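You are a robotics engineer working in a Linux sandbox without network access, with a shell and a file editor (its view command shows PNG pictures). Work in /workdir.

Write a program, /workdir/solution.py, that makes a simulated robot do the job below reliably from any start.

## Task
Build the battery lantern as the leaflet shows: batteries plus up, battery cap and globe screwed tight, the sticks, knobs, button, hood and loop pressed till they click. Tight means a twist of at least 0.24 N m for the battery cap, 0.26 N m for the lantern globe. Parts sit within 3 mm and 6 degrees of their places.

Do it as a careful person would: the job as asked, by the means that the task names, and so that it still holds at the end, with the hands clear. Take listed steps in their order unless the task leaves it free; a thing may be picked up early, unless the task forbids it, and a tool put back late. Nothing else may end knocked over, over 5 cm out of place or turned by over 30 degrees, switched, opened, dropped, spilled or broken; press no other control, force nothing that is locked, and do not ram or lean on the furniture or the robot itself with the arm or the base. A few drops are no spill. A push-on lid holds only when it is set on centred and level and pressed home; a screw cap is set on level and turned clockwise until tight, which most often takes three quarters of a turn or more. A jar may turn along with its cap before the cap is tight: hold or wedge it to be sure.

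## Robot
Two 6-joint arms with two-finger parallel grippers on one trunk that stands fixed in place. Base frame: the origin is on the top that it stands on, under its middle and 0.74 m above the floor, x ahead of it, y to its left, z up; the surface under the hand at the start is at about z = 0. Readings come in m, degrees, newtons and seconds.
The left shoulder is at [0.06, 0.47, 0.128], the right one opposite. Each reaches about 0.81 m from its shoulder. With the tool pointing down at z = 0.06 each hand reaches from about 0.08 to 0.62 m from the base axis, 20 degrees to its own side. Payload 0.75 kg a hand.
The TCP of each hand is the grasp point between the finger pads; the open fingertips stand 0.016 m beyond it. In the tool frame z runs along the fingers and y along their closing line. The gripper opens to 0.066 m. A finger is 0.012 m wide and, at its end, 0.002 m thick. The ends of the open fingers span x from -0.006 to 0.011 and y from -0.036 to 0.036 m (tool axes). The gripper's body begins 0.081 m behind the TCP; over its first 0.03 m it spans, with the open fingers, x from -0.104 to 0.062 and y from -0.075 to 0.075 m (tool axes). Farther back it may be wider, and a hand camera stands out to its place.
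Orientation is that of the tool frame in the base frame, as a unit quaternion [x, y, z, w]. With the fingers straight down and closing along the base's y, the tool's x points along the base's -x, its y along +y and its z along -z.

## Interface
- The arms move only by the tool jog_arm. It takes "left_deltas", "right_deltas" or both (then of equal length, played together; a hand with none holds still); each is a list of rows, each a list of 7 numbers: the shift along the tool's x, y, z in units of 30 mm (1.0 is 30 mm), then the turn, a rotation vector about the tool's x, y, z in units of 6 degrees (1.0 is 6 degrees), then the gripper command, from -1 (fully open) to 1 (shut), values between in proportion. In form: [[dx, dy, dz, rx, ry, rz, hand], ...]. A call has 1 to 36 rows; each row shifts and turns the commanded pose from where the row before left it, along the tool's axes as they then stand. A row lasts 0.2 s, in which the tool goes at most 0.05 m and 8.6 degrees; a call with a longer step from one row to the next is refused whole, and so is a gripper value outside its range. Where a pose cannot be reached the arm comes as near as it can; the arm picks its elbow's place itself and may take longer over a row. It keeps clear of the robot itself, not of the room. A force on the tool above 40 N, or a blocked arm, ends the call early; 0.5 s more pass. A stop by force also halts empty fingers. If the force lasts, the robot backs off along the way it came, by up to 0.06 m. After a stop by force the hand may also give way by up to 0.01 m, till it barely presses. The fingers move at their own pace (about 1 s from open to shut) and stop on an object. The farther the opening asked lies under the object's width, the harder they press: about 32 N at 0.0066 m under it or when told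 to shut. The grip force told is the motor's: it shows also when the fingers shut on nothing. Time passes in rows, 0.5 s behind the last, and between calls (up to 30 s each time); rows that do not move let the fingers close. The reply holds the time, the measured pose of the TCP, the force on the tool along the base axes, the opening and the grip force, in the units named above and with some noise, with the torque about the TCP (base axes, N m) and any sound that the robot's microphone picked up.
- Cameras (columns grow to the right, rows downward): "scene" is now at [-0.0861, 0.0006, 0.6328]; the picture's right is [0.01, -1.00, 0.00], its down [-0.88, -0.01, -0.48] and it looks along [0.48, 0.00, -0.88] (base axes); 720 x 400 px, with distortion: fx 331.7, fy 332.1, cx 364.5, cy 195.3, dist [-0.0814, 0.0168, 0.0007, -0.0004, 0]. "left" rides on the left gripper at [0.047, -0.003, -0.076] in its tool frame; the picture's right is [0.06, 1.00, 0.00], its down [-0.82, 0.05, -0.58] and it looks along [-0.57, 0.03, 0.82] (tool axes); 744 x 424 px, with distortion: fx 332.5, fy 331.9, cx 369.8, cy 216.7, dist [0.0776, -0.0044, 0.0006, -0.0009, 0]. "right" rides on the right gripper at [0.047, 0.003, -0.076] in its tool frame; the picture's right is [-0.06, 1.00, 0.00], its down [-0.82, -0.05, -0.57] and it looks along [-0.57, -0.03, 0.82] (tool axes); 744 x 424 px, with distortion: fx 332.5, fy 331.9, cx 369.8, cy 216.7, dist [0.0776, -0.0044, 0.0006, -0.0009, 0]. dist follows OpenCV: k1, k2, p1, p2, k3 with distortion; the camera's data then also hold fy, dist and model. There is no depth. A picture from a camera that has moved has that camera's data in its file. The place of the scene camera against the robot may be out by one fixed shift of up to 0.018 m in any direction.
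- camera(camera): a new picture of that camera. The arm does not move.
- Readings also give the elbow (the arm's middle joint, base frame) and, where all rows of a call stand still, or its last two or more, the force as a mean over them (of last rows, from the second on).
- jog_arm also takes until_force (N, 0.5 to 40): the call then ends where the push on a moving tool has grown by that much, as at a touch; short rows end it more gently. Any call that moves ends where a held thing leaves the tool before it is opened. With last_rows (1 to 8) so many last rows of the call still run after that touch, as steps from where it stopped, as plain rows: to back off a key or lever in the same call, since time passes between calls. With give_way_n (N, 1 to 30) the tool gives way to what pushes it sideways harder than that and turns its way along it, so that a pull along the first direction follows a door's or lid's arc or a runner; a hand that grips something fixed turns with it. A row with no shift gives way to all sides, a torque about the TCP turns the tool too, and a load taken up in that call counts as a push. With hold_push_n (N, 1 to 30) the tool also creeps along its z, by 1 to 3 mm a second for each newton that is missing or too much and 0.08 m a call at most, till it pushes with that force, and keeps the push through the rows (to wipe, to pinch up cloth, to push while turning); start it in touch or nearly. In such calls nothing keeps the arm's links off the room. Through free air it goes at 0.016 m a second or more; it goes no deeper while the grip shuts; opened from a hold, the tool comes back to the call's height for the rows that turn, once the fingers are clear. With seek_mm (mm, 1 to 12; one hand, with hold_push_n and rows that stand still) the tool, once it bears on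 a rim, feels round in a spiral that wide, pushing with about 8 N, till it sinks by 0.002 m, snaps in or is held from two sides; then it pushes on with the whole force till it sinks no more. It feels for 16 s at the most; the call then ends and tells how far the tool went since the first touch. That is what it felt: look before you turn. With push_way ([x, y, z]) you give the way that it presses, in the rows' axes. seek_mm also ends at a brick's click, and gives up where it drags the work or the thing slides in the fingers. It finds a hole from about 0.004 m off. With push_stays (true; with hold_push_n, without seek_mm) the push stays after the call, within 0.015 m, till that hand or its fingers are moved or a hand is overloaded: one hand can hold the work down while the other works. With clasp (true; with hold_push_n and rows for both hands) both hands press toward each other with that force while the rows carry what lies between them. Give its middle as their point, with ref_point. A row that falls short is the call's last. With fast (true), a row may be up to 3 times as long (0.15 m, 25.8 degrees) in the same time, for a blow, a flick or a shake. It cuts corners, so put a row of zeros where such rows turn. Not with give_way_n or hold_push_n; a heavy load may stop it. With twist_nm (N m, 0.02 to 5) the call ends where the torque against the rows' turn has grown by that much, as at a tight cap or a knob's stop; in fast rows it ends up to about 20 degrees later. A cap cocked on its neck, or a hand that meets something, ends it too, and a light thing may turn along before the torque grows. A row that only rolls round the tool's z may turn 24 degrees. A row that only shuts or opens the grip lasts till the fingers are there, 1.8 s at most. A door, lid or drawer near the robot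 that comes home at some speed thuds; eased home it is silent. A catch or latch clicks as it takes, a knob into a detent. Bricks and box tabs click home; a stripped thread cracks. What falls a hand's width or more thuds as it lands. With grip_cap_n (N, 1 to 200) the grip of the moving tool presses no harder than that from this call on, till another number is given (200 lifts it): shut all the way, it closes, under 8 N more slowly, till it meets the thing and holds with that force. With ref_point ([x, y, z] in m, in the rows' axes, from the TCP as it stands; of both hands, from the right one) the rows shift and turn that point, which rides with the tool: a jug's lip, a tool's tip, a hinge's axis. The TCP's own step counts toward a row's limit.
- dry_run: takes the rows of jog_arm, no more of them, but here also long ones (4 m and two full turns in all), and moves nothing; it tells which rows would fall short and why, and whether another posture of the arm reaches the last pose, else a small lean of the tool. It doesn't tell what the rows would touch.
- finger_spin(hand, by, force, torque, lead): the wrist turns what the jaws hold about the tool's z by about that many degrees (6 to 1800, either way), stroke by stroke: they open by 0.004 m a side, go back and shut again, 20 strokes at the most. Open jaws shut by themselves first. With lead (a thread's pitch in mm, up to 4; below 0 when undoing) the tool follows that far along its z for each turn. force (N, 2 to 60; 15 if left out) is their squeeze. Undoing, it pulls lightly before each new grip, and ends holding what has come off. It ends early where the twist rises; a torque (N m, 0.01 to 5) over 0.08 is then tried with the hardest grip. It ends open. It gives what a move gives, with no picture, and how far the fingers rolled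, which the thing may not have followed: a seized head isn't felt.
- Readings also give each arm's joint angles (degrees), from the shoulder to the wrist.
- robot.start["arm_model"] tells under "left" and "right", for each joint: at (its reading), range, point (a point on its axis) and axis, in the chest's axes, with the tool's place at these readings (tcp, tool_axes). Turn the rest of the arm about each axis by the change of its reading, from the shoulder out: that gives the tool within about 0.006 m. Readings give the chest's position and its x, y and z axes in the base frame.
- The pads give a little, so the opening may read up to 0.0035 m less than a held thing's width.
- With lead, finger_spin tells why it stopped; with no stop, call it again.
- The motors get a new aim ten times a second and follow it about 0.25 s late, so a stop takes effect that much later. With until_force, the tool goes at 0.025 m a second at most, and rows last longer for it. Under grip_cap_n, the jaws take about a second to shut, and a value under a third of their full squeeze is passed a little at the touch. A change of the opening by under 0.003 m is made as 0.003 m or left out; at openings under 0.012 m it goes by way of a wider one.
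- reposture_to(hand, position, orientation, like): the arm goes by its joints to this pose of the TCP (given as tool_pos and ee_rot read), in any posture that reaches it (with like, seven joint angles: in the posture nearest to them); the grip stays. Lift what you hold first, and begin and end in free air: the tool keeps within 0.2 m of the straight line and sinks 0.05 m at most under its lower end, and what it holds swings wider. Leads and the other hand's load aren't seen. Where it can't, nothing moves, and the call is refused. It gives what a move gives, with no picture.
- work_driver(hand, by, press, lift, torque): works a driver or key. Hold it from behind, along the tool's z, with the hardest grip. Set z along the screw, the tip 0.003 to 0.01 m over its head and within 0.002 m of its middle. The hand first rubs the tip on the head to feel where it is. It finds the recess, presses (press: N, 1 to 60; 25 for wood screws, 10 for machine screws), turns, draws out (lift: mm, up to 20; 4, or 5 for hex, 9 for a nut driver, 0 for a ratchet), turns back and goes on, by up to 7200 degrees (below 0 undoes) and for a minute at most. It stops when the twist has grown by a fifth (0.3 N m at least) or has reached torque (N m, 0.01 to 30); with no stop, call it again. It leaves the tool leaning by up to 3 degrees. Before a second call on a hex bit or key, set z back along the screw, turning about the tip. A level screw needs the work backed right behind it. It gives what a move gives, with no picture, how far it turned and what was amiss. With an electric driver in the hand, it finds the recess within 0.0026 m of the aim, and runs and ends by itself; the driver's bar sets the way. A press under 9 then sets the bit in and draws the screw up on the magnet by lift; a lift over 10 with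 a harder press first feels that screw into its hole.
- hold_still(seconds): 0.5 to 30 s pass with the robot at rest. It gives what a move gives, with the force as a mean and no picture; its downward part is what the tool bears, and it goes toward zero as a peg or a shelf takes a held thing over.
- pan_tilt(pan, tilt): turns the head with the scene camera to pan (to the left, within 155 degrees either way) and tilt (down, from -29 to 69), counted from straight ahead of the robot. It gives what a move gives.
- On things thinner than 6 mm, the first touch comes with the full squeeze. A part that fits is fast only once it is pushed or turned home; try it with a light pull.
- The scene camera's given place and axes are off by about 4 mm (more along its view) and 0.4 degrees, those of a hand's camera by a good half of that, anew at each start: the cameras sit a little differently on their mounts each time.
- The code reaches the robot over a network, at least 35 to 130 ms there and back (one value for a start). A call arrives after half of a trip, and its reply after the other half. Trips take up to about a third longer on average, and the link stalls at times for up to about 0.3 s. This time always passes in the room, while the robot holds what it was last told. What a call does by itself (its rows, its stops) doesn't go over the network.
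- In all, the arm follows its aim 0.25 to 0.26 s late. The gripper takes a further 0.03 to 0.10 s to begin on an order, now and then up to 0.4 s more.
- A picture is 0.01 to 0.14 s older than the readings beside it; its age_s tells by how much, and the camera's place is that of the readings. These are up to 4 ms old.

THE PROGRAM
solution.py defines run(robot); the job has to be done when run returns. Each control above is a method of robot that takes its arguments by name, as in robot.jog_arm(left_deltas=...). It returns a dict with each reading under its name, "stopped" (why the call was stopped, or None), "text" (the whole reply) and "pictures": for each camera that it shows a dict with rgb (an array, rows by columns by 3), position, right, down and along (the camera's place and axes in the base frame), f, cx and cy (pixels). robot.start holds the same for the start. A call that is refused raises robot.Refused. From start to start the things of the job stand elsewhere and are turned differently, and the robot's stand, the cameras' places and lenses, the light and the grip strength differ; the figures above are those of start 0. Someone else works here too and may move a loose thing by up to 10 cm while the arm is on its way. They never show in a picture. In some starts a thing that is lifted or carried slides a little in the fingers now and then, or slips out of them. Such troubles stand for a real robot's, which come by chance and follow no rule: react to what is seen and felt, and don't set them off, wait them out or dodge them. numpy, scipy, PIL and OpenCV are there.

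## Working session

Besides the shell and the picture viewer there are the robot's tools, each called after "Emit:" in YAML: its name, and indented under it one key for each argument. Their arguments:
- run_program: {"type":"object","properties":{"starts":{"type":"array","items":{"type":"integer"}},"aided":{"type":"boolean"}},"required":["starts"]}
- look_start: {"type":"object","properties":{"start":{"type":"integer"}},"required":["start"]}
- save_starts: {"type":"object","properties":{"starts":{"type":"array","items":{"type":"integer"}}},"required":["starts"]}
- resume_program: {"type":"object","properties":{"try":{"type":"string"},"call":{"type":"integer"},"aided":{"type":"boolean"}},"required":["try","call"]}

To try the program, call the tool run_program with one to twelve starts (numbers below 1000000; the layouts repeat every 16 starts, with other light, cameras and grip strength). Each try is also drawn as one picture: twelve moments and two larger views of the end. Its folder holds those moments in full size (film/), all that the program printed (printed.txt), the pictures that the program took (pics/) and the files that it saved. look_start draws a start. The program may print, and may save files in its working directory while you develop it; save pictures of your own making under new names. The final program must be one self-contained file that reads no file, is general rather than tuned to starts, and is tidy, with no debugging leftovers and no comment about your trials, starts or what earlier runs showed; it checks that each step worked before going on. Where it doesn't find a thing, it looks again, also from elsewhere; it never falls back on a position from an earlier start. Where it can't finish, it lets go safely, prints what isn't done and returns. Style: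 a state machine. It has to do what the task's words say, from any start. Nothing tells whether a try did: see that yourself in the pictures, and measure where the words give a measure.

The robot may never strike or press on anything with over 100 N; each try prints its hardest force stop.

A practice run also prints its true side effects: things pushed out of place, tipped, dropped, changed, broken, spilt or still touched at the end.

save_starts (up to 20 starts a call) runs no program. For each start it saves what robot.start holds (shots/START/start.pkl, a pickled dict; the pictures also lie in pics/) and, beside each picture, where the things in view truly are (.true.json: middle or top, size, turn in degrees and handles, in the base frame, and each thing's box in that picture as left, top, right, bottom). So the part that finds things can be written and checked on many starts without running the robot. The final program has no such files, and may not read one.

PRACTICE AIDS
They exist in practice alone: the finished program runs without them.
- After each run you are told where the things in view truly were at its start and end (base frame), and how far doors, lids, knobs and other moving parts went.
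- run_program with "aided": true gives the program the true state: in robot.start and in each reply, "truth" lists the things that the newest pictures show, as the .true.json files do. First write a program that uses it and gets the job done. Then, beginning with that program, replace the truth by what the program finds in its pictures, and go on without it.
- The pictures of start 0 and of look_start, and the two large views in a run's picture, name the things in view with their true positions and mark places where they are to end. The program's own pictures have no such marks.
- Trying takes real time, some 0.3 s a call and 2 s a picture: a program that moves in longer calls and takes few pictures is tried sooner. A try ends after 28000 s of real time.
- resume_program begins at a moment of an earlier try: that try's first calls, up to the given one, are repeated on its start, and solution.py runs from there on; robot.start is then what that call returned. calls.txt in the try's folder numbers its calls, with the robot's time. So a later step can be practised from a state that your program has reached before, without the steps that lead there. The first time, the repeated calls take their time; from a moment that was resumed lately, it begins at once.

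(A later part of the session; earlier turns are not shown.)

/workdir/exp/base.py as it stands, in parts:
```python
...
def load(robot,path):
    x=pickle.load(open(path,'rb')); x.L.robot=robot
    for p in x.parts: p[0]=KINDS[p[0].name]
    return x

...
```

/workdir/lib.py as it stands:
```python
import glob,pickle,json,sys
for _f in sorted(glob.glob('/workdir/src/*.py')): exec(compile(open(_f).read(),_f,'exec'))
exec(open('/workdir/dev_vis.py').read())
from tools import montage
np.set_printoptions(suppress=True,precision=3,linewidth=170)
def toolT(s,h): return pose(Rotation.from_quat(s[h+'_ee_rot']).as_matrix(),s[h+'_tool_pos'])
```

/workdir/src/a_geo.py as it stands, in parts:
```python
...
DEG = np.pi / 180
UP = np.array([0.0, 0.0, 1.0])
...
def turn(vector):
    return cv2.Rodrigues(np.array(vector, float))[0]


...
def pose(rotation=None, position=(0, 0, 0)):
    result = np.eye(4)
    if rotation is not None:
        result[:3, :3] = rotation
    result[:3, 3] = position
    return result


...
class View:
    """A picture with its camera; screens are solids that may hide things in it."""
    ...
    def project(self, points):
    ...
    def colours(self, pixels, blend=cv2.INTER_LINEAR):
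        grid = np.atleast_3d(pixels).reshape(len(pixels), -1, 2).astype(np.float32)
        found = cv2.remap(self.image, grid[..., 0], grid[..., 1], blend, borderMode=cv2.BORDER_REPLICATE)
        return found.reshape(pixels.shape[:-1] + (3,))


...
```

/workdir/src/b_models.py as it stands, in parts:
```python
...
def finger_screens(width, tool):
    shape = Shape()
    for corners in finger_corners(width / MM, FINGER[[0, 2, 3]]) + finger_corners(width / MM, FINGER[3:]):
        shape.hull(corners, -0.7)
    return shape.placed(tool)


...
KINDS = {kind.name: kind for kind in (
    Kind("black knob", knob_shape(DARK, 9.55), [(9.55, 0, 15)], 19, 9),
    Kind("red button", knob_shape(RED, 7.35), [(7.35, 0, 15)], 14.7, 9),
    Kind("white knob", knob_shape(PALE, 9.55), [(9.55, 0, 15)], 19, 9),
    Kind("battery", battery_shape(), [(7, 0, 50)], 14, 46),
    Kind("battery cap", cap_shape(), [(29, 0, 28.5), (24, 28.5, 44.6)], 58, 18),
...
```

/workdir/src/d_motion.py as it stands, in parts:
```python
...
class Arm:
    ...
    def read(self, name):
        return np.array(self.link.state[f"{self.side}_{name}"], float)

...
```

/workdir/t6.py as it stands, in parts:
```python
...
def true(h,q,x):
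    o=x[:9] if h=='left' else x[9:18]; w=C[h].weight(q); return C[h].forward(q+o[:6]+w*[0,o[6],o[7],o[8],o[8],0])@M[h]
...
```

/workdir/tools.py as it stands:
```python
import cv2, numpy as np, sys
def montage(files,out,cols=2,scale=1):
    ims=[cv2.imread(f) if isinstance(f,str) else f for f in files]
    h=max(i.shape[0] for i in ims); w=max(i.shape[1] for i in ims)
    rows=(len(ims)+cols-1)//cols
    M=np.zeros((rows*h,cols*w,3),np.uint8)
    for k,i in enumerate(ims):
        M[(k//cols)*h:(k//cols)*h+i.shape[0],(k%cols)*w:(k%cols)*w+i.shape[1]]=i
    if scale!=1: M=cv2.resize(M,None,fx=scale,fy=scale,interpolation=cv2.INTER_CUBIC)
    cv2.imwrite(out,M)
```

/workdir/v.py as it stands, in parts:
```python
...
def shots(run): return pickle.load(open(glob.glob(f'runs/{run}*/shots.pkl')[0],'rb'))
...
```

Emit:
run_program:
  starts: [17,18,23,25,26,27,28,30]
  aided: true

```text
start 17: the program ran to its end; ended at 153 s after 69 calls; force stops 0; side effects: none; picture: runs/022_start17/film.png
truly, at the start (base frame, m): battery middle [0.38, 0.312, 0.025], turned -100.0 degrees; battery middle [0.175, 0.073, 0.025], turned -27.0 degrees; battery middle [0.336, 0.098, 0.025], turned 93.0 degrees; seal ring middle [0.033, -0.105, 0.004], turned 62.0 degrees; reflector cap middle [-0.001, -0.215, 0.01], turned -52.0 degrees; battery cap middle [0.331, -0.12, 0.023], turned -119.0 degrees; led stick middle [0.307, 0.268, 0.044], turned -90.0 degrees; led stick middle [0.307, 0.22, 0.044], turned -90.0 degrees; led stick middle [0.307, 0.172, 0.044], turned -90.0 degrees; lantern globe middle [0.237, -0.23, 0.028], turned -124.0 degrees; lantern hood middle [0.415, -0.4, 0.019], turned 1.0 degrees; carry loop middle [0.13, -0.109, 0.007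], turned 76.0 degrees; black knob middle [0.379, 0.194, 0.008], turned 101.0 degrees; red button middle [0.074, 0.039, 0.008], turned -100.0 degrees; white knob middle [0.028, 0.181, 0.008], turned 66.0 degrees; lantern leaflet middle [0.5, -0.06, 0.133], turned -87.0 degrees
truly, at the end (base frame, m): battery middle [0.38, 0.312, 0.025], turned -100.0 degrees; battery middle [0.175, 0.073, 0.025], turned -27.0 degrees; battery middle [0.336, 0.098, 0.025], turned 93.0 degrees; seal ring middle [0.033, -0.105, 0.004], turned 62.0 degrees; reflector cap middle [-0.001, -0.215, 0.01], turned -52.0 degrees; battery cap middle [0.331, -0.12, 0.023], turned -119.0 degrees; led stick middle [0.307, 0.268, 0.044], turned -90.0 degrees; led stick middle [0.307, 0.22, 0.044], turned -90.0 degrees; led stick middle [0.307, 0.172, 0.044], turned -90.0 degrees; lantern globe middle [0.187, -0.156, 0.028], turned -141.0 degrees; lantern hood middle [0.415, -0.4, 0.019], turned 1.0 degrees; carry loop middle [0.13, -0.109, 0.007], turned 76.0 degrees; black knob middle [0.379, 0.194, 0.008], turned 101.0 degrees; red button middle [0.074, 0.039, 0.008], turned -100.0 degrees; white knob middle [0.028, 0.181, 0.008], turned 66.0 degrees; wire loop middle [0.241, 0.524, 0.024], turned -90.0 degrees
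[-0.   -0.07 -0.14 -0.94 -1.    1.2   0.17 -0.08 -1.21] [-3.11  3.11  5.42 -0.2   0.07 -0.06] [ 1.52 -1.41  0.    0.    0.   -0.45]
[-0.03  0.73 -0.49 -1.27 -0.18 -0.07 -0.36  0.57  0.37] [-2.35  1.86  2.82  0.22 -0.22  0.28] [ 5.03 -0.99  0.    0.    0.   -0.03]
checkpoint cal 36 97.2
route short 0.0029173534182693334
route short 0.002656604185492961
checkpoint end 69 152.7

start 18: the program ran to its end; ended at 141 s after 69 calls; force stops 0; side effects: none; picture: runs/022_start18/film.png
truly, at the start (base frame, m): battery middle [0.431, -0.002, 0.025], turned -158.0 degrees; battery middle [0.185, 0.472, 0.025], turned -85.0 degrees; battery middle [0.486, 0.402, 0.025], turned -110.0 degrees; seal ring middle [0.226, -0.34, 0.004], turned -12.0 degrees; reflector cap middle [0.421, -0.085, 0.01], turned 141.0 degrees; battery cap middle [0.304, -0.086, 0.023], turned -176.0 degrees; led stick middle [0.407, 0.368, 0.044], turned -90.0 degrees; led stick middle [0.407, 0.32, 0.044], turned -90.0 degrees; led stick middle [0.407, 0.272, 0.044], turned -90.0 degrees; lantern globe middle [0.197, 0.077, 0.028], turned -36.0 degrees; lantern hood middle [0.286, -0.212, 0.019], turned -141.0 degrees; carry loop middle [0.305, 0.202, 0.006], turned 148.0 degrees; black knob middle [0.245, 0.194, 0.008], turned 170.0 degrees; red button middle [0.584, 0.32, 0.008], turned -27.0 degrees; white knob middle [0.295, 0.334, 0.008], turned 87.0 degrees; lantern foot middle [0.315, 0.07, 0.03], turned -90.0 degrees
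truly, at the end (base frame, m): battery middle [0.431, -0.002, 0.025], turned -158.0 degrees; battery middle [0.185, 0.472, 0.025], turned -85.0 degrees; battery middle [0.486, 0.402, 0.025], turned -110.0 degrees; seal ring middle [0.226, -0.34, 0.004], turned -12.0 degrees; reflector cap middle [0.421, -0.085, 0.01], turned 141.0 degrees; battery cap middle [0.304, -0.086, 0.023], turned -176.0 degrees; led stick middle [0.407, 0.368, 0.044], turned -90.0 degrees; led stick middle [0.407, 0.32, 0.044], turned -90.0 degrees; led stick middle [0.407, 0.272, 0.044], turned -90.0 degrees; lantern globe middle [0.197, 0.077, 0.028], turned -36.0 degrees; lantern hood middle [0.286, -0.212, 0.019], turned -141.0 degrees; carry loop middle [0.305, 0.202, 0.006], turned 148.0 degrees; black knob middle [0.245, 0.194, 0.008], turned 170.0 degrees; red button middle [0.584, 0.32, 0.008], turned -27.0 degrees; white knob middle [0.295, 0.334, 0.008], turned 87.0 degrees; wire loop middle [0.289, 0.579, 0.024], turned -90.0 degrees
[-0.    0.4  -0.15 -0.48  0.77  1.39 -0.23  0.01 -0.48] [-0.26 -2.79 -2.33 -0.03 -0.13 -0.37] [-3.57 -1.42  0.    0.    0.   -0.34]
[-0.26  0.73 -0.52  0.27  0.67 -2.03 -0.26  0.73 -1.16] [-1.19 -1.66  6.65  0.21 -0.1   0.26] [0.2  0.42 0.   0.   0.   0.23]
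checkpoint cal 36 92.2
route short 7.540575957429296e-05
checkpoint end 69 141.0

start 23: the program ran to its end; ended at 135 s after 69 calls; force stops 0; side effects: none; picture: runs/022_start23/film.png
truly, at the start (base frame, m): battery middle [0.266, 0.138, 0.025], turned -102.0 degrees; battery middle [0.352, 0.244, 0.035], turned 170.0 degrees; battery middle [0.111, 0.326, 0.025], turned -148.0 degrees; seal ring middle [0.172, -0.343, 0.004], turned 39.0 degrees; reflector cap middle [0.279, -0.266, 0.01], turned 47.0 degrees; battery cap middle [0.157, -0.07, 0.023], turned -116.0 degrees; led stick middle [0.407, 0.268, 0.044], turned -90.0 degrees; led stick middle [0.407, 0.22, 0.044], turned -90.0 degrees; led stick middle [0.407, 0.172, 0.044], turned -90.0 degrees; lantern globe middle [0.433, -0.116, 0.028], turned -138.0 degrees; lantern hood middle [0.433, -0.273, 0.019], turned -95.0 degrees; carry loop middle [0.192, 0.051, 0.006], turned -70.0 degrees; black knob middle [0.255, 0.051, 0.008], turned -100.0 degrees; red button middle [0.461, -0.015, 0.008], turned 76.0 degrees; white knob middle [0.127, 0.021, 0.008], turned -123.0 degrees; lantern foot middle [0.315, -0.03, 0.03], turned -90.0 degrees
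truly, at the end (base frame, m): battery middle [0.266, 0.138, 0.025], turned -102.0 degrees; battery middle [0.352, 0.244, 0.035], turned 170.0 degrees; battery middle [0.111, 0.326, 0.025], turned -148.0 degrees; seal ring middle [0.172, -0.343, 0.004], turned 39.0 degrees; reflector cap middle [0.279, -0.266, 0.01], turned 47.0 degrees; battery cap middle [0.157, -0.07, 0.023], turned -116.0 degrees; led stick middle [0.407, 0.268, 0.044], turned -90.0 degrees; led stick middle [0.407, 0.22, 0.044], turned -90.0 degrees; led stick middle [0.407, 0.172, 0.044], turned -90.0 degrees; lantern globe middle [0.433, -0.116, 0.028], turned -138.0 degrees; lantern hood middle [0.433, -0.273, 0.019], turned -95.0 degrees; carry loop middle [0.192, 0.051, 0.006], turned -70.0 degrees; black knob middle [0.255, 0.051, 0.008], turned -100.0 degrees; red button middle [0.461, -0.015, 0.008], turned 76.0 degrees; white knob middle [0.127, 0.021, 0.008], turned -123.0 degrees; led driver middle [0.265, -0.725, 0.009], turned -78.0 degrees
[-0.01  0.23  0.07 -0.98 -0.21 -3.86 -0.2  -0.5  -1.24] [-2.59 -2.16  0.7  -0.06  0.06 -0.22] [-1.91 -2.64  0.    0.    0.   -0.71]
[-0.81 -0.22  0.74  1.63 -0.06 -1.46 -0.25 -1.6   0.52] [-2.97  0.95  2.14 -0.01 -0.17  0.17] [ 2.17 -0.62  0.    0.    0.   -0.24]
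checkpoint cal 36 90.9
checkpoint end 69 134.5

start 25: the program ran to its end; ended at 140 s after 69 calls; force stops 0; side effects: none; picture: runs/022_start25/film.png
truly, at the start (base frame, m): battery middle [0.362, 0.103, 0.007], turned -90.0 degrees; battery middle [0.226, -0.056, 0.025], turned 70.0 degrees; battery middle [0.398, 0.138, 0.025], turned -82.0 degrees; seal ring middle [0.052, -0.201, 0.004], turned -58.0 degrees; reflector cap middle [0.236, -0.617, 0.01], turned -26.0 degrees; battery cap middle [0.164, -0.029, 0.023], turned -11.0 degrees; led stick middle [0.307, 0.118, 0.044], turned -90.0 degrees; led stick middle [0.307, 0.07, 0.044], turned -90.0 degrees; led stick middle [0.307, 0.022, 0.044], turned -90.0 degrees; lantern globe middle [0.246, -0.318, 0.028], turned 120.0 degrees; lantern hood middle [0.277, -0.463, 0.019], turned -71.0 degrees; carry loop middle [0.248, 0.217, 0.006], turned 58.0 degrees; black knob middle [0.341, -0.139, 0.008], turned -55.0 degrees; red button middle [0.348, -0.222, 0.008], turned 163.0 degrees; white knob middle [0.222, 0.112, 0.008], turned -180.0 degrees; insert leaflet middle [0.464, 0.62, 0.133], turned -90.0 degrees
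truly, at the end (base frame, m): battery middle [0.362, 0.103, 0.007], turned -90.0 degrees; battery middle [0.226, -0.056, 0.025], turned 70.0 degrees; battery middle [0.398, 0.138, 0.025], turned -82.0 degrees; seal ring middle [0.052, -0.201, 0.004], turned -58.0 degrees; reflector cap middle [0.236, -0.617, 0.01], turned -26.0 degrees; battery cap middle [0.164, -0.029, 0.023], turned -11.0 degrees; led stick middle [0.307, 0.118, 0.044], turned -90.0 degrees; led stick middle [0.307, 0.07, 0.044], turned -90.0 degrees; led stick middle [0.307, 0.022, 0.044], turned -90.0 degrees; lantern globe middle [0.246, -0.318, 0.028], turned 120.0 degrees; lantern hood middle [0.277, -0.463, 0.019], turned -71.0 degrees; carry loop middle [0.248, 0.217, 0.006], turned 58.0 degrees; black knob middle [0.341, -0.139, 0.008], turned -55.0 degrees; red button middle [0.348, -0.222, 0.008], turned 163.0 degrees; white knob middle [0.222, 0.112, 0.008], turned -180.0 degrees; insert leaflet middle [0.464, 0.62, 0.133], turned -90.0 degrees
[ 0.02 -0.24  0.61 -1.98  1.02  0.5   0.17 -0.27 -0.49] [ 0.41 -1.51  0.77 -0.18  0.02  0.  ] [-10.49  -3.55   0.     0.     0.    -0.82]
[ 0.61  0.24  0.05 -2.88  1.22  1.51 -0.24  0.3  -0.05] [ 2.26 -0.2   0.49  0.02 -0.17  0.3 ] [-3.47 -2.21  0.    0.    0.   -0.19]
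checkpoint cal 36 93.6
checkpoint end 69 140.3

start 26: the program ran to its end; ended at 135 s after 69 calls; force stops 0; side effects: none; picture: runs/022_start26/film.png
truly, at the start (base frame, m): battery middle [0.305, 0.268, 0.025], turned 59.0 degrees; battery middle [0.452, 0.312, 0.025], turned -142.0 degrees; battery middle [0.314, 0.099, 0.025], turned 112.0 degrees; seal ring middle [0.333, -0.279, 0.004], turned 21.0 degrees; reflector cap middle [0.418, -0.177, 0.01], turned 34.0 degrees; battery cap middle [0.11, 0.024, 0.023], turned 130.0 degrees; led stick middle [0.407, 0.268, 0.044], turned -90.0 degrees; led stick middle [0.407, 0.22, 0.044], turned -90.0 degrees; led stick middle [0.407, 0.172, 0.044], turned -90.0 degrees; lantern globe middle [0.297, -0.163, 0.028], turned 139.0 degrees; lantern hood middle [0.143, -0.231, 0.019], turned 11.0 degrees; carry loop middle [0.341, 0.047, 0.008], turned 69.0 degrees; black knob middle [0.45, 0.19, 0.008], turned -66.0 degrees; red button middle [0.232, 0.126, 0.008], turned -123.0 degrees; white knob middle [0.463, 0.068, 0.008], turned 8.0 degrees; lantern foot middle [0.315, -0.03, 0.03], turned -90.0 degrees
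truly, at the end (base frame, m): battery middle [0.305, 0.268, 0.025], turned 59.0 degrees; battery middle [0.452, 0.312, 0.025], turned -142.0 degrees; battery middle [0.314, 0.099, 0.025], turned 112.0 degrees; seal ring middle [0.333, -0.279, 0.004], turned 21.0 degrees; reflector cap middle [0.418, -0.177, 0.01], turned 34.0 degrees; battery cap middle [0.11, 0.024, 0.023], turned 130.0 degrees; led stick middle [0.407, 0.268, 0.044], turned -90.0 degrees; led stick middle [0.407, 0.22, 0.044], turned -90.0 degrees; led stick middle [0.407, 0.172, 0.044], turned -90.0 degrees; lantern globe middle [0.297, -0.163, 0.028], turned 139.0 degrees; lantern hood middle [0.143, -0.231, 0.019], turned 11.0 degrees; carry loop middle [0.341, 0.047, 0.008], turned 69.0 degrees; red button middle [0.232, 0.126, 0.008], turned -123.0 degrees; white knob middle [0.463, 0.068, 0.008], turned 8.0 degrees; led driver middle [0.265, -0.725, 0.009], turned -78.0 degrees; insert leaflet middle [0.564, 0.77, 0.133], turned -90.0 degrees
[-0.16  0.4   0.55  1.8   0.07  0.52 -0.08 -0.92 -1.06] [-3.72  0.08  2.28 -0.47 -0.02  0.09] [ 0.89  3.09  0.    0.    0.   -0.15]
[-0.82  0.22 -0.21  2.97 -0.67 -1.13 -0.14  0.04 -0.65] [ 1.47  2.22 -1.11  0.22 -0.07  0.06] [2.42 3.68 0.   0.   0.   0.1 ]
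checkpoint cal 36 90.0
checkpoint end 69 134.9

start 27: the program ran to its end; ended at 150 s after 69 calls; force stops 0; side effects: none; picture: runs/022_start27/film.png
truly, at the start (base frame, m): battery middle [0.31, 0.007, 0.025], turned -121.0 degrees; battery middle [0.41, 0.105, 0.025], turned 18.0 degrees; battery middle [0.303, 0.136, 0.035], turned -80.0 degrees; seal ring middle [0.141, -0.3, 0.004], turned 12.0 degrees; reflector cap middle [0.399, -0.079, 0.01], turned -110.0 degrees; battery cap middle [0.375, -0.357, 0.023], turned -12.0 degrees; led stick middle [0.357, 0.168, 0.044], turned -90.0 degrees; led stick middle [0.357, 0.12, 0.044], turned -90.0 degrees; led stick middle [0.357, 0.072, 0.044], turned -90.0 degrees; lantern globe middle [0.119, -0.018, 0.028], turned 11.0 degrees; lantern hood middle [0.265, -0.479, 0.019], turned 39.0 degrees; carry loop middle [0.231, 0.021, 0.006], turned 22.0 degrees; black knob middle [0.041, 0.192, 0.008], turned 176.0 degrees; red button middle [0.422, 0.192, 0.008], turned -72.0 degrees; white knob middle [0.31, 0.276, 0.008], turned -16.0 degrees; lantern foot middle [0.265, -0.13, 0.03], turned -90.0 degrees
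truly, at the end (base frame, m): battery middle [0.31, 0.007, 0.025], turned -121.0 degrees; battery middle [0.41, 0.105, 0.025], turned 18.0 degrees; battery middle [0.303, 0.136, 0.035], turned -80.0 degrees; seal ring middle [0.141, -0.3, 0.004], turned 12.0 degrees; reflector cap middle [0.399, -0.079, 0.01], turned -110.0 degrees; battery cap middle [0.375, -0.357, 0.023], turned -12.0 degrees; led stick middle [0.357, 0.168, 0.044], turned -90.0 degrees; led stick middle [0.357, 0.12, 0.044], turned -90.0 degrees; led stick middle [0.357, 0.072, 0.044], turned -90.0 degrees; lantern globe middle [0.119, -0.018, 0.028], turned 11.0 degrees; lantern hood middle [0.265, -0.479, 0.019], turned 39.0 degrees; carry loop middle [0.231, 0.021, 0.006], turned 22.0 degrees; black knob middle [0.041, 0.192, 0.008], turned 176.0 degrees; red button middle [0.422, 0.192, 0.008], turned -72.0 degrees; white knob middle [0.31, 0.276, 0.008], turned -16.0 degrees; insert leaflet middle [0.514, 0.67, 0.133], turned -90.0 degrees
[-0.15  0.29 -0.32 -0.01  0.6   4.84 -0.08 -0.96 -1.74] [ 1.05 -0.86 -2.01 -0.18  0.01 -0.04] [-0.21  0.11  0.    0.    0.   -0.21]
[ 0.93  0.49  0.18 -1.84 -2.65 -1.22 -0.17 -0.63  0.34] [ 0.11  0.05  2.23  0.05 -0.08  0.03] [5.22 0.71 0.   0.   0.   0.45]
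checkpoint cal 36 93.8
route short 0.002683546713350797
route short 0.0003389630392776205
checkpoint end 69 150.3

start 28: the program ran to its end; ended at 145 s after 69 calls; force stops 0; side effects: none; picture: runs/022_start28/film.png
truly, at the start (base frame, m): battery middle [0.213, 0.044, 0.025], turned -19.0 degrees; battery middle [0.261, 0.037, 0.025], turned 147.0 degrees; battery middle [0.191, 0.173, 0.025], turned 141.0 degrees; seal ring middle [0.276, -0.248, 0.004], turned -148.0 degrees; reflector cap middle [0.178, -0.394, 0.01], turned 99.0 degrees; battery cap middle [0.144, -0.222, 0.023], turned -158.0 degrees; led stick middle [0.307, 0.218, 0.044], turned -90.0 degrees; led stick middle [0.307, 0.17, 0.044], turned -90.0 degrees; led stick middle [0.307, 0.122, 0.044], turned -90.0 degrees; lantern globe middle [0.319, -0.114, 0.028], turned 177.0 degrees; lantern hood middle [0.285, -0.359, 0.019], turned 138.0 degrees; carry loop middle [0.053, 0.285, 0.006], turned 141.0 degrees; black knob middle [0.318, 0.006, 0.008], turned 83.0 degrees; red button middle [0.497, 0.194, 0.008], turned 133.0 degrees; white knob middle [0.131, 0.043, 0.008], turned 137.0 degrees; lantern leaflet middle [0.504, -0.082, 0.133], turned -83.0 degrees
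truly, at the end (base frame, m): battery middle [0.213, 0.044, 0.025], turned -19.0 degrees; battery middle [0.261, 0.037, 0.025], turned 147.0 degrees; battery middle [0.191, 0.173, 0.025], turned 141.0 degrees; seal ring middle [0.276, -0.248, 0.004], turned -148.0 degrees; reflector cap middle [0.178, -0.394, 0.01], turned 99.0 degrees; battery cap middle [0.144, -0.222, 0.023], turned -158.0 degrees; led stick middle [0.307, 0.218, 0.044], turned -90.0 degrees; led stick middle [0.307, 0.17, 0.044], turned -90.0 degrees; led stick middle [0.307, 0.122, 0.044], turned -90.0 degrees; lantern globe middle [0.319, -0.114, 0.028], turned 177.0 degrees; lantern hood middle [0.285, -0.359, 0.019], turned 138.0 degrees; carry loop middle [0.053, 0.285, 0.006], turned 141.0 degrees; black knob middle [0.318, 0.006, 0.008], turned 83.0 degrees; red button middle [0.497, 0.194, 0.008], turned 133.0 degrees; white knob middle [0.131, 0.043, 0.008], turned 137.0 degrees; insert leaflet middle [0.464, 0.72, 0.133], turned -90.0 degrees
[-0.07  0.03  0.13  0.67 -0.89  0.06  0.23 -0.03 -0.82] [-0.31 -3.19 -1.91 -0.15  0.05 -0.05] [ 3.86  1.53  0.    0.    0.   -0.15]
[-1.13  0.07 -0.05  2.49 -0.32  0.94 -0.1   0.31 -0.37] [-2.86  0.89  0.51  0.13 -0.41  0.3 ] [ 2.85  1.03  0.    0.    0.   -0.23]
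checkpoint cal 36 100.2
checkpoint end 69 145.2

start 30: the program ran to its end; ended at 139 s after 69 calls; force stops 0; side effects: none; picture: runs/022_start30/film.png
truly, at the start (base frame, m): battery middle [0.428, 0.26, 0.025], turned -3.0 degrees; battery middle [0.267, 0.127, 0.025], turned 72.0 degrees; battery middle [0.231, 0.256, 0.025], turned 49.0 degrees; seal ring middle [0.569, -0.382, 0.004], turned 169.0 degrees; reflector cap middle [0.267, -0.276, 0.01], turned 89.0 degrees; battery cap middle [0.169, -0.303, 0.023], turned -155.0 degrees; led stick middle [0.407, 0.168, 0.044], turned -90.0 degrees; led stick middle [0.407, 0.12, 0.044], turned -90.0 degrees; led stick middle [0.407, 0.072, 0.044], turned -90.0 degrees; lantern globe middle [0.293, -0.032, 0.028], turned 69.0 degrees; lantern hood middle [0.05, -0.291, 0.019], turned 91.0 degrees; carry loop middle [0.1, -0.056, 0.006], turned 0.0 degrees; black knob middle [0.307, 0.067, 0.008], turned 46.0 degrees; red button middle [0.225, -0.154, 0.008], turned -49.0 degrees; white knob middle [0.164, -0.136, 0.008], turned 147.0 degrees; lantern foot middle [0.315, -0.13, 0.03], turned -90.0 degrees
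truly, at the end (base frame, m): battery middle [0.428, 0.26, 0.025], turned -3.0 degrees; battery middle [0.267, 0.127, 0.025], turned 72.0 degrees; battery middle [0.231, 0.256, 0.025], turned 49.0 degrees; seal ring middle [0.569, -0.382, 0.004], turned 169.0 degrees; reflector cap middle [0.351, -0.281, 0.01], turned 90.0 degrees; battery cap middle [0.169, -0.303, 0.023], turned -155.0 degrees; led stick middle [0.407, 0.168, 0.044], turned -90.0 degrees; led stick middle [0.407, 0.12, 0.044], turned -90.0 degrees; led stick middle [0.407, 0.072, 0.044], turned -90.0 degrees; lantern globe middle [0.293, -0.032, 0.028], turned 69.0 degrees; lantern hood middle [0.05, -0.291, 0.019], turned 91.0 degrees; carry loop middle [0.1, -0.056, 0.006], turned 0.0 degrees; black knob middle [0.307, 0.067, 0.008], turned 46.0 degrees; red button middle [0.225, -0.154, 0.008], turned -49.0 degrees; white knob middle [0.164, -0.136, 0.008], turned 147.0 degrees; insert leaflet middle [0.564, 0.67, 0.133], turned -90.0 degrees
[ 0.16  0.39 -0.14 -1.99 -2.63 -1.66 -0.38 -1.47 -1.  ] [-4.5   2.09  3.39 -0.15 -0.19 -0.24] [ 6.26 -4.03  0.    0.    0.   -0.65]
[-1.11  0.15 -0.1   0.42  0.34  1.94 -0.06  0.63 -0.23] [ 2.42 -2.13 -0.28  0.04 -0.19  0.22] [ 4.26 -4.21  0.    0.    0.   -0.91]
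checkpoint cal 36 97.0
checkpoint end 69 139.3
```

```bash
cd /workdir; ls runs/019_start16 runs/019_start16/pics; cat runs/019_start16/calls.txt
```

```text
runs/019_start16:
calls.txt
film
film.png
pics
printed.txt
solution.py

runs/019_start16/pics:
000_left.json
000_left.png
000_right.json
000_right.png
000_scene.json
000_scene.png
005_scene.json
005_scene.png
1 1.2 s pan_tilt
2 4.0 s jog_arm
3 7.8 s jog_arm
4 7.9 s camera
```

```bash
cd /workdir
cat > ds.py <<'E'
from lib import *
import re
NAMES={'lantern globe':'globe','lantern hood':'hood'}
def things(th): return th['things'] if isinstance(th,dict) else (th or [])
def frame_of(t):
    n=NAMES.get(t['name'],t['name'])
    if n not in KINDS: return None
    R=turn(UP*t['yaw']*DEG)@turn([t['tilt']*DEG,0,0]); k=KINDS[n]; return k,pose(R,np.array(t['centre'])-R[:,2]*k.height/2)
def parts_of(th): return [p for p in map(frame_of,things(th)) if p]
RUNS=sorted(glob.glob('runs/021_start*')+glob.glob('runs/022_start*'))
def load_run(d):
    S=pickle.load(open(d+'/shots.pkl','rb'))
    for s in S:
        s['pic']['rgb']=cv2.imdecode(s['pic']['rgb'],1); v=s['view']=View(s['pic'])
        if 'frame' in s: v.frame=s['frame']; v.screens=finger_screens(s['width'],s['tool'])
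        s['parts']=parts_of(s['truth'])
    return S
def layout(n):
    return sum([json.load(open(f'shots/{n%16}/pics/000_{c}.true.json'))['things'] for c in('scene',)],[])
def scene_views():
    for d in sorted(glob.glob('runs/019_start*')+glob.glob('runs/020_start*')):
        n=int(d.split('start')[1]); j=json.load(open(d+'/pics/005_scene.json')); j['rgb']=cv2.imread(d+'/pics/005_scene.png')[...,::-1]
        yield n,View(j),parts_of(layout(n))
E
cat > t21.py <<'E'
from ds import *
ims=[]
for n,v,parts in scene_views():
    g=np.array([(x,y,0) for x in np.arange(.05,.4,.02) for y in np.arange(-.35,.35,.02)]); c=np.median(v.colours(v.project(g)),0)[0] if 0 else np.median(v.colours(v.project(g)).reshape(-1,3),0)
    L=np.log(v.image+12)-np.log(c+12); f=np.dstack([L[...,0]-L[...,1],L[...,1]-L[...,2],L[...,1]])
    print(n,c,end='; ')
    if n in(23,25): ims+=[cv2.resize(x[70:300,100:620],None,fx=1.4,fy=1.4) for x in (v.image[...,::-1].astype(np.uint8),np.clip(128+f*[200,160,70],0,255).astype(np.uint8)[...,::-1])]
montage(ims,'tmp/a.png',2)
E
python t21.py
```

```text
16 [164.414 132.037  88.609]; 17 [161.229 129.724  86.28 ]; 18 [160.844 122.628  78.276]; 19 [164.875 130.974  86.238]; 20 [186.461 145.287  83.375]; 21 [167.509 135.596  89.386]; 22 [203.038 155.892  97.496]; 23 [169.532 138.857  95.127]; Traceback (most recent call last):
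  File "/workdir/t21.py", line 3, in <module>
    for n,v,parts in scene_views():
                     ~~~~~~~~~~~^^
  File "/workdir/ds.py", line 22, in scene_views
    n=int(d.split('start')[1]); j=json.load(open(d+'/pics/005_scene.json')); j['rgb']=cv2.imread(d+'/pics/005_scene.png')[...,::-1]
                                            ~~~~^^^^^^^^^^^^^^^^^^^^^^^^^^
FileNotFoundError: [Errno 2] No such file or directory: 'runs/020_start24/pics/005_scene.json'
```

```bash
cd /workdir && python - <<'E'
s=open('ds.py').read()
s=s.replace("j=json.load(open(d+'/pics/005_scene.json')); j['rgb']=cv2.imread(d+'/pics/005_scene.png')[...,::-1]","f=sorted(glob.glob(d+'/pics/*_scene.json'))[-1]; j=json.load(open(f)); j['rgb']=cv2.imread(f[:-4]+'png')[...,::-1]")
open('ds.py','w').write(s)
E
python t21.py >/dev/null
```

```text
(no output)
```

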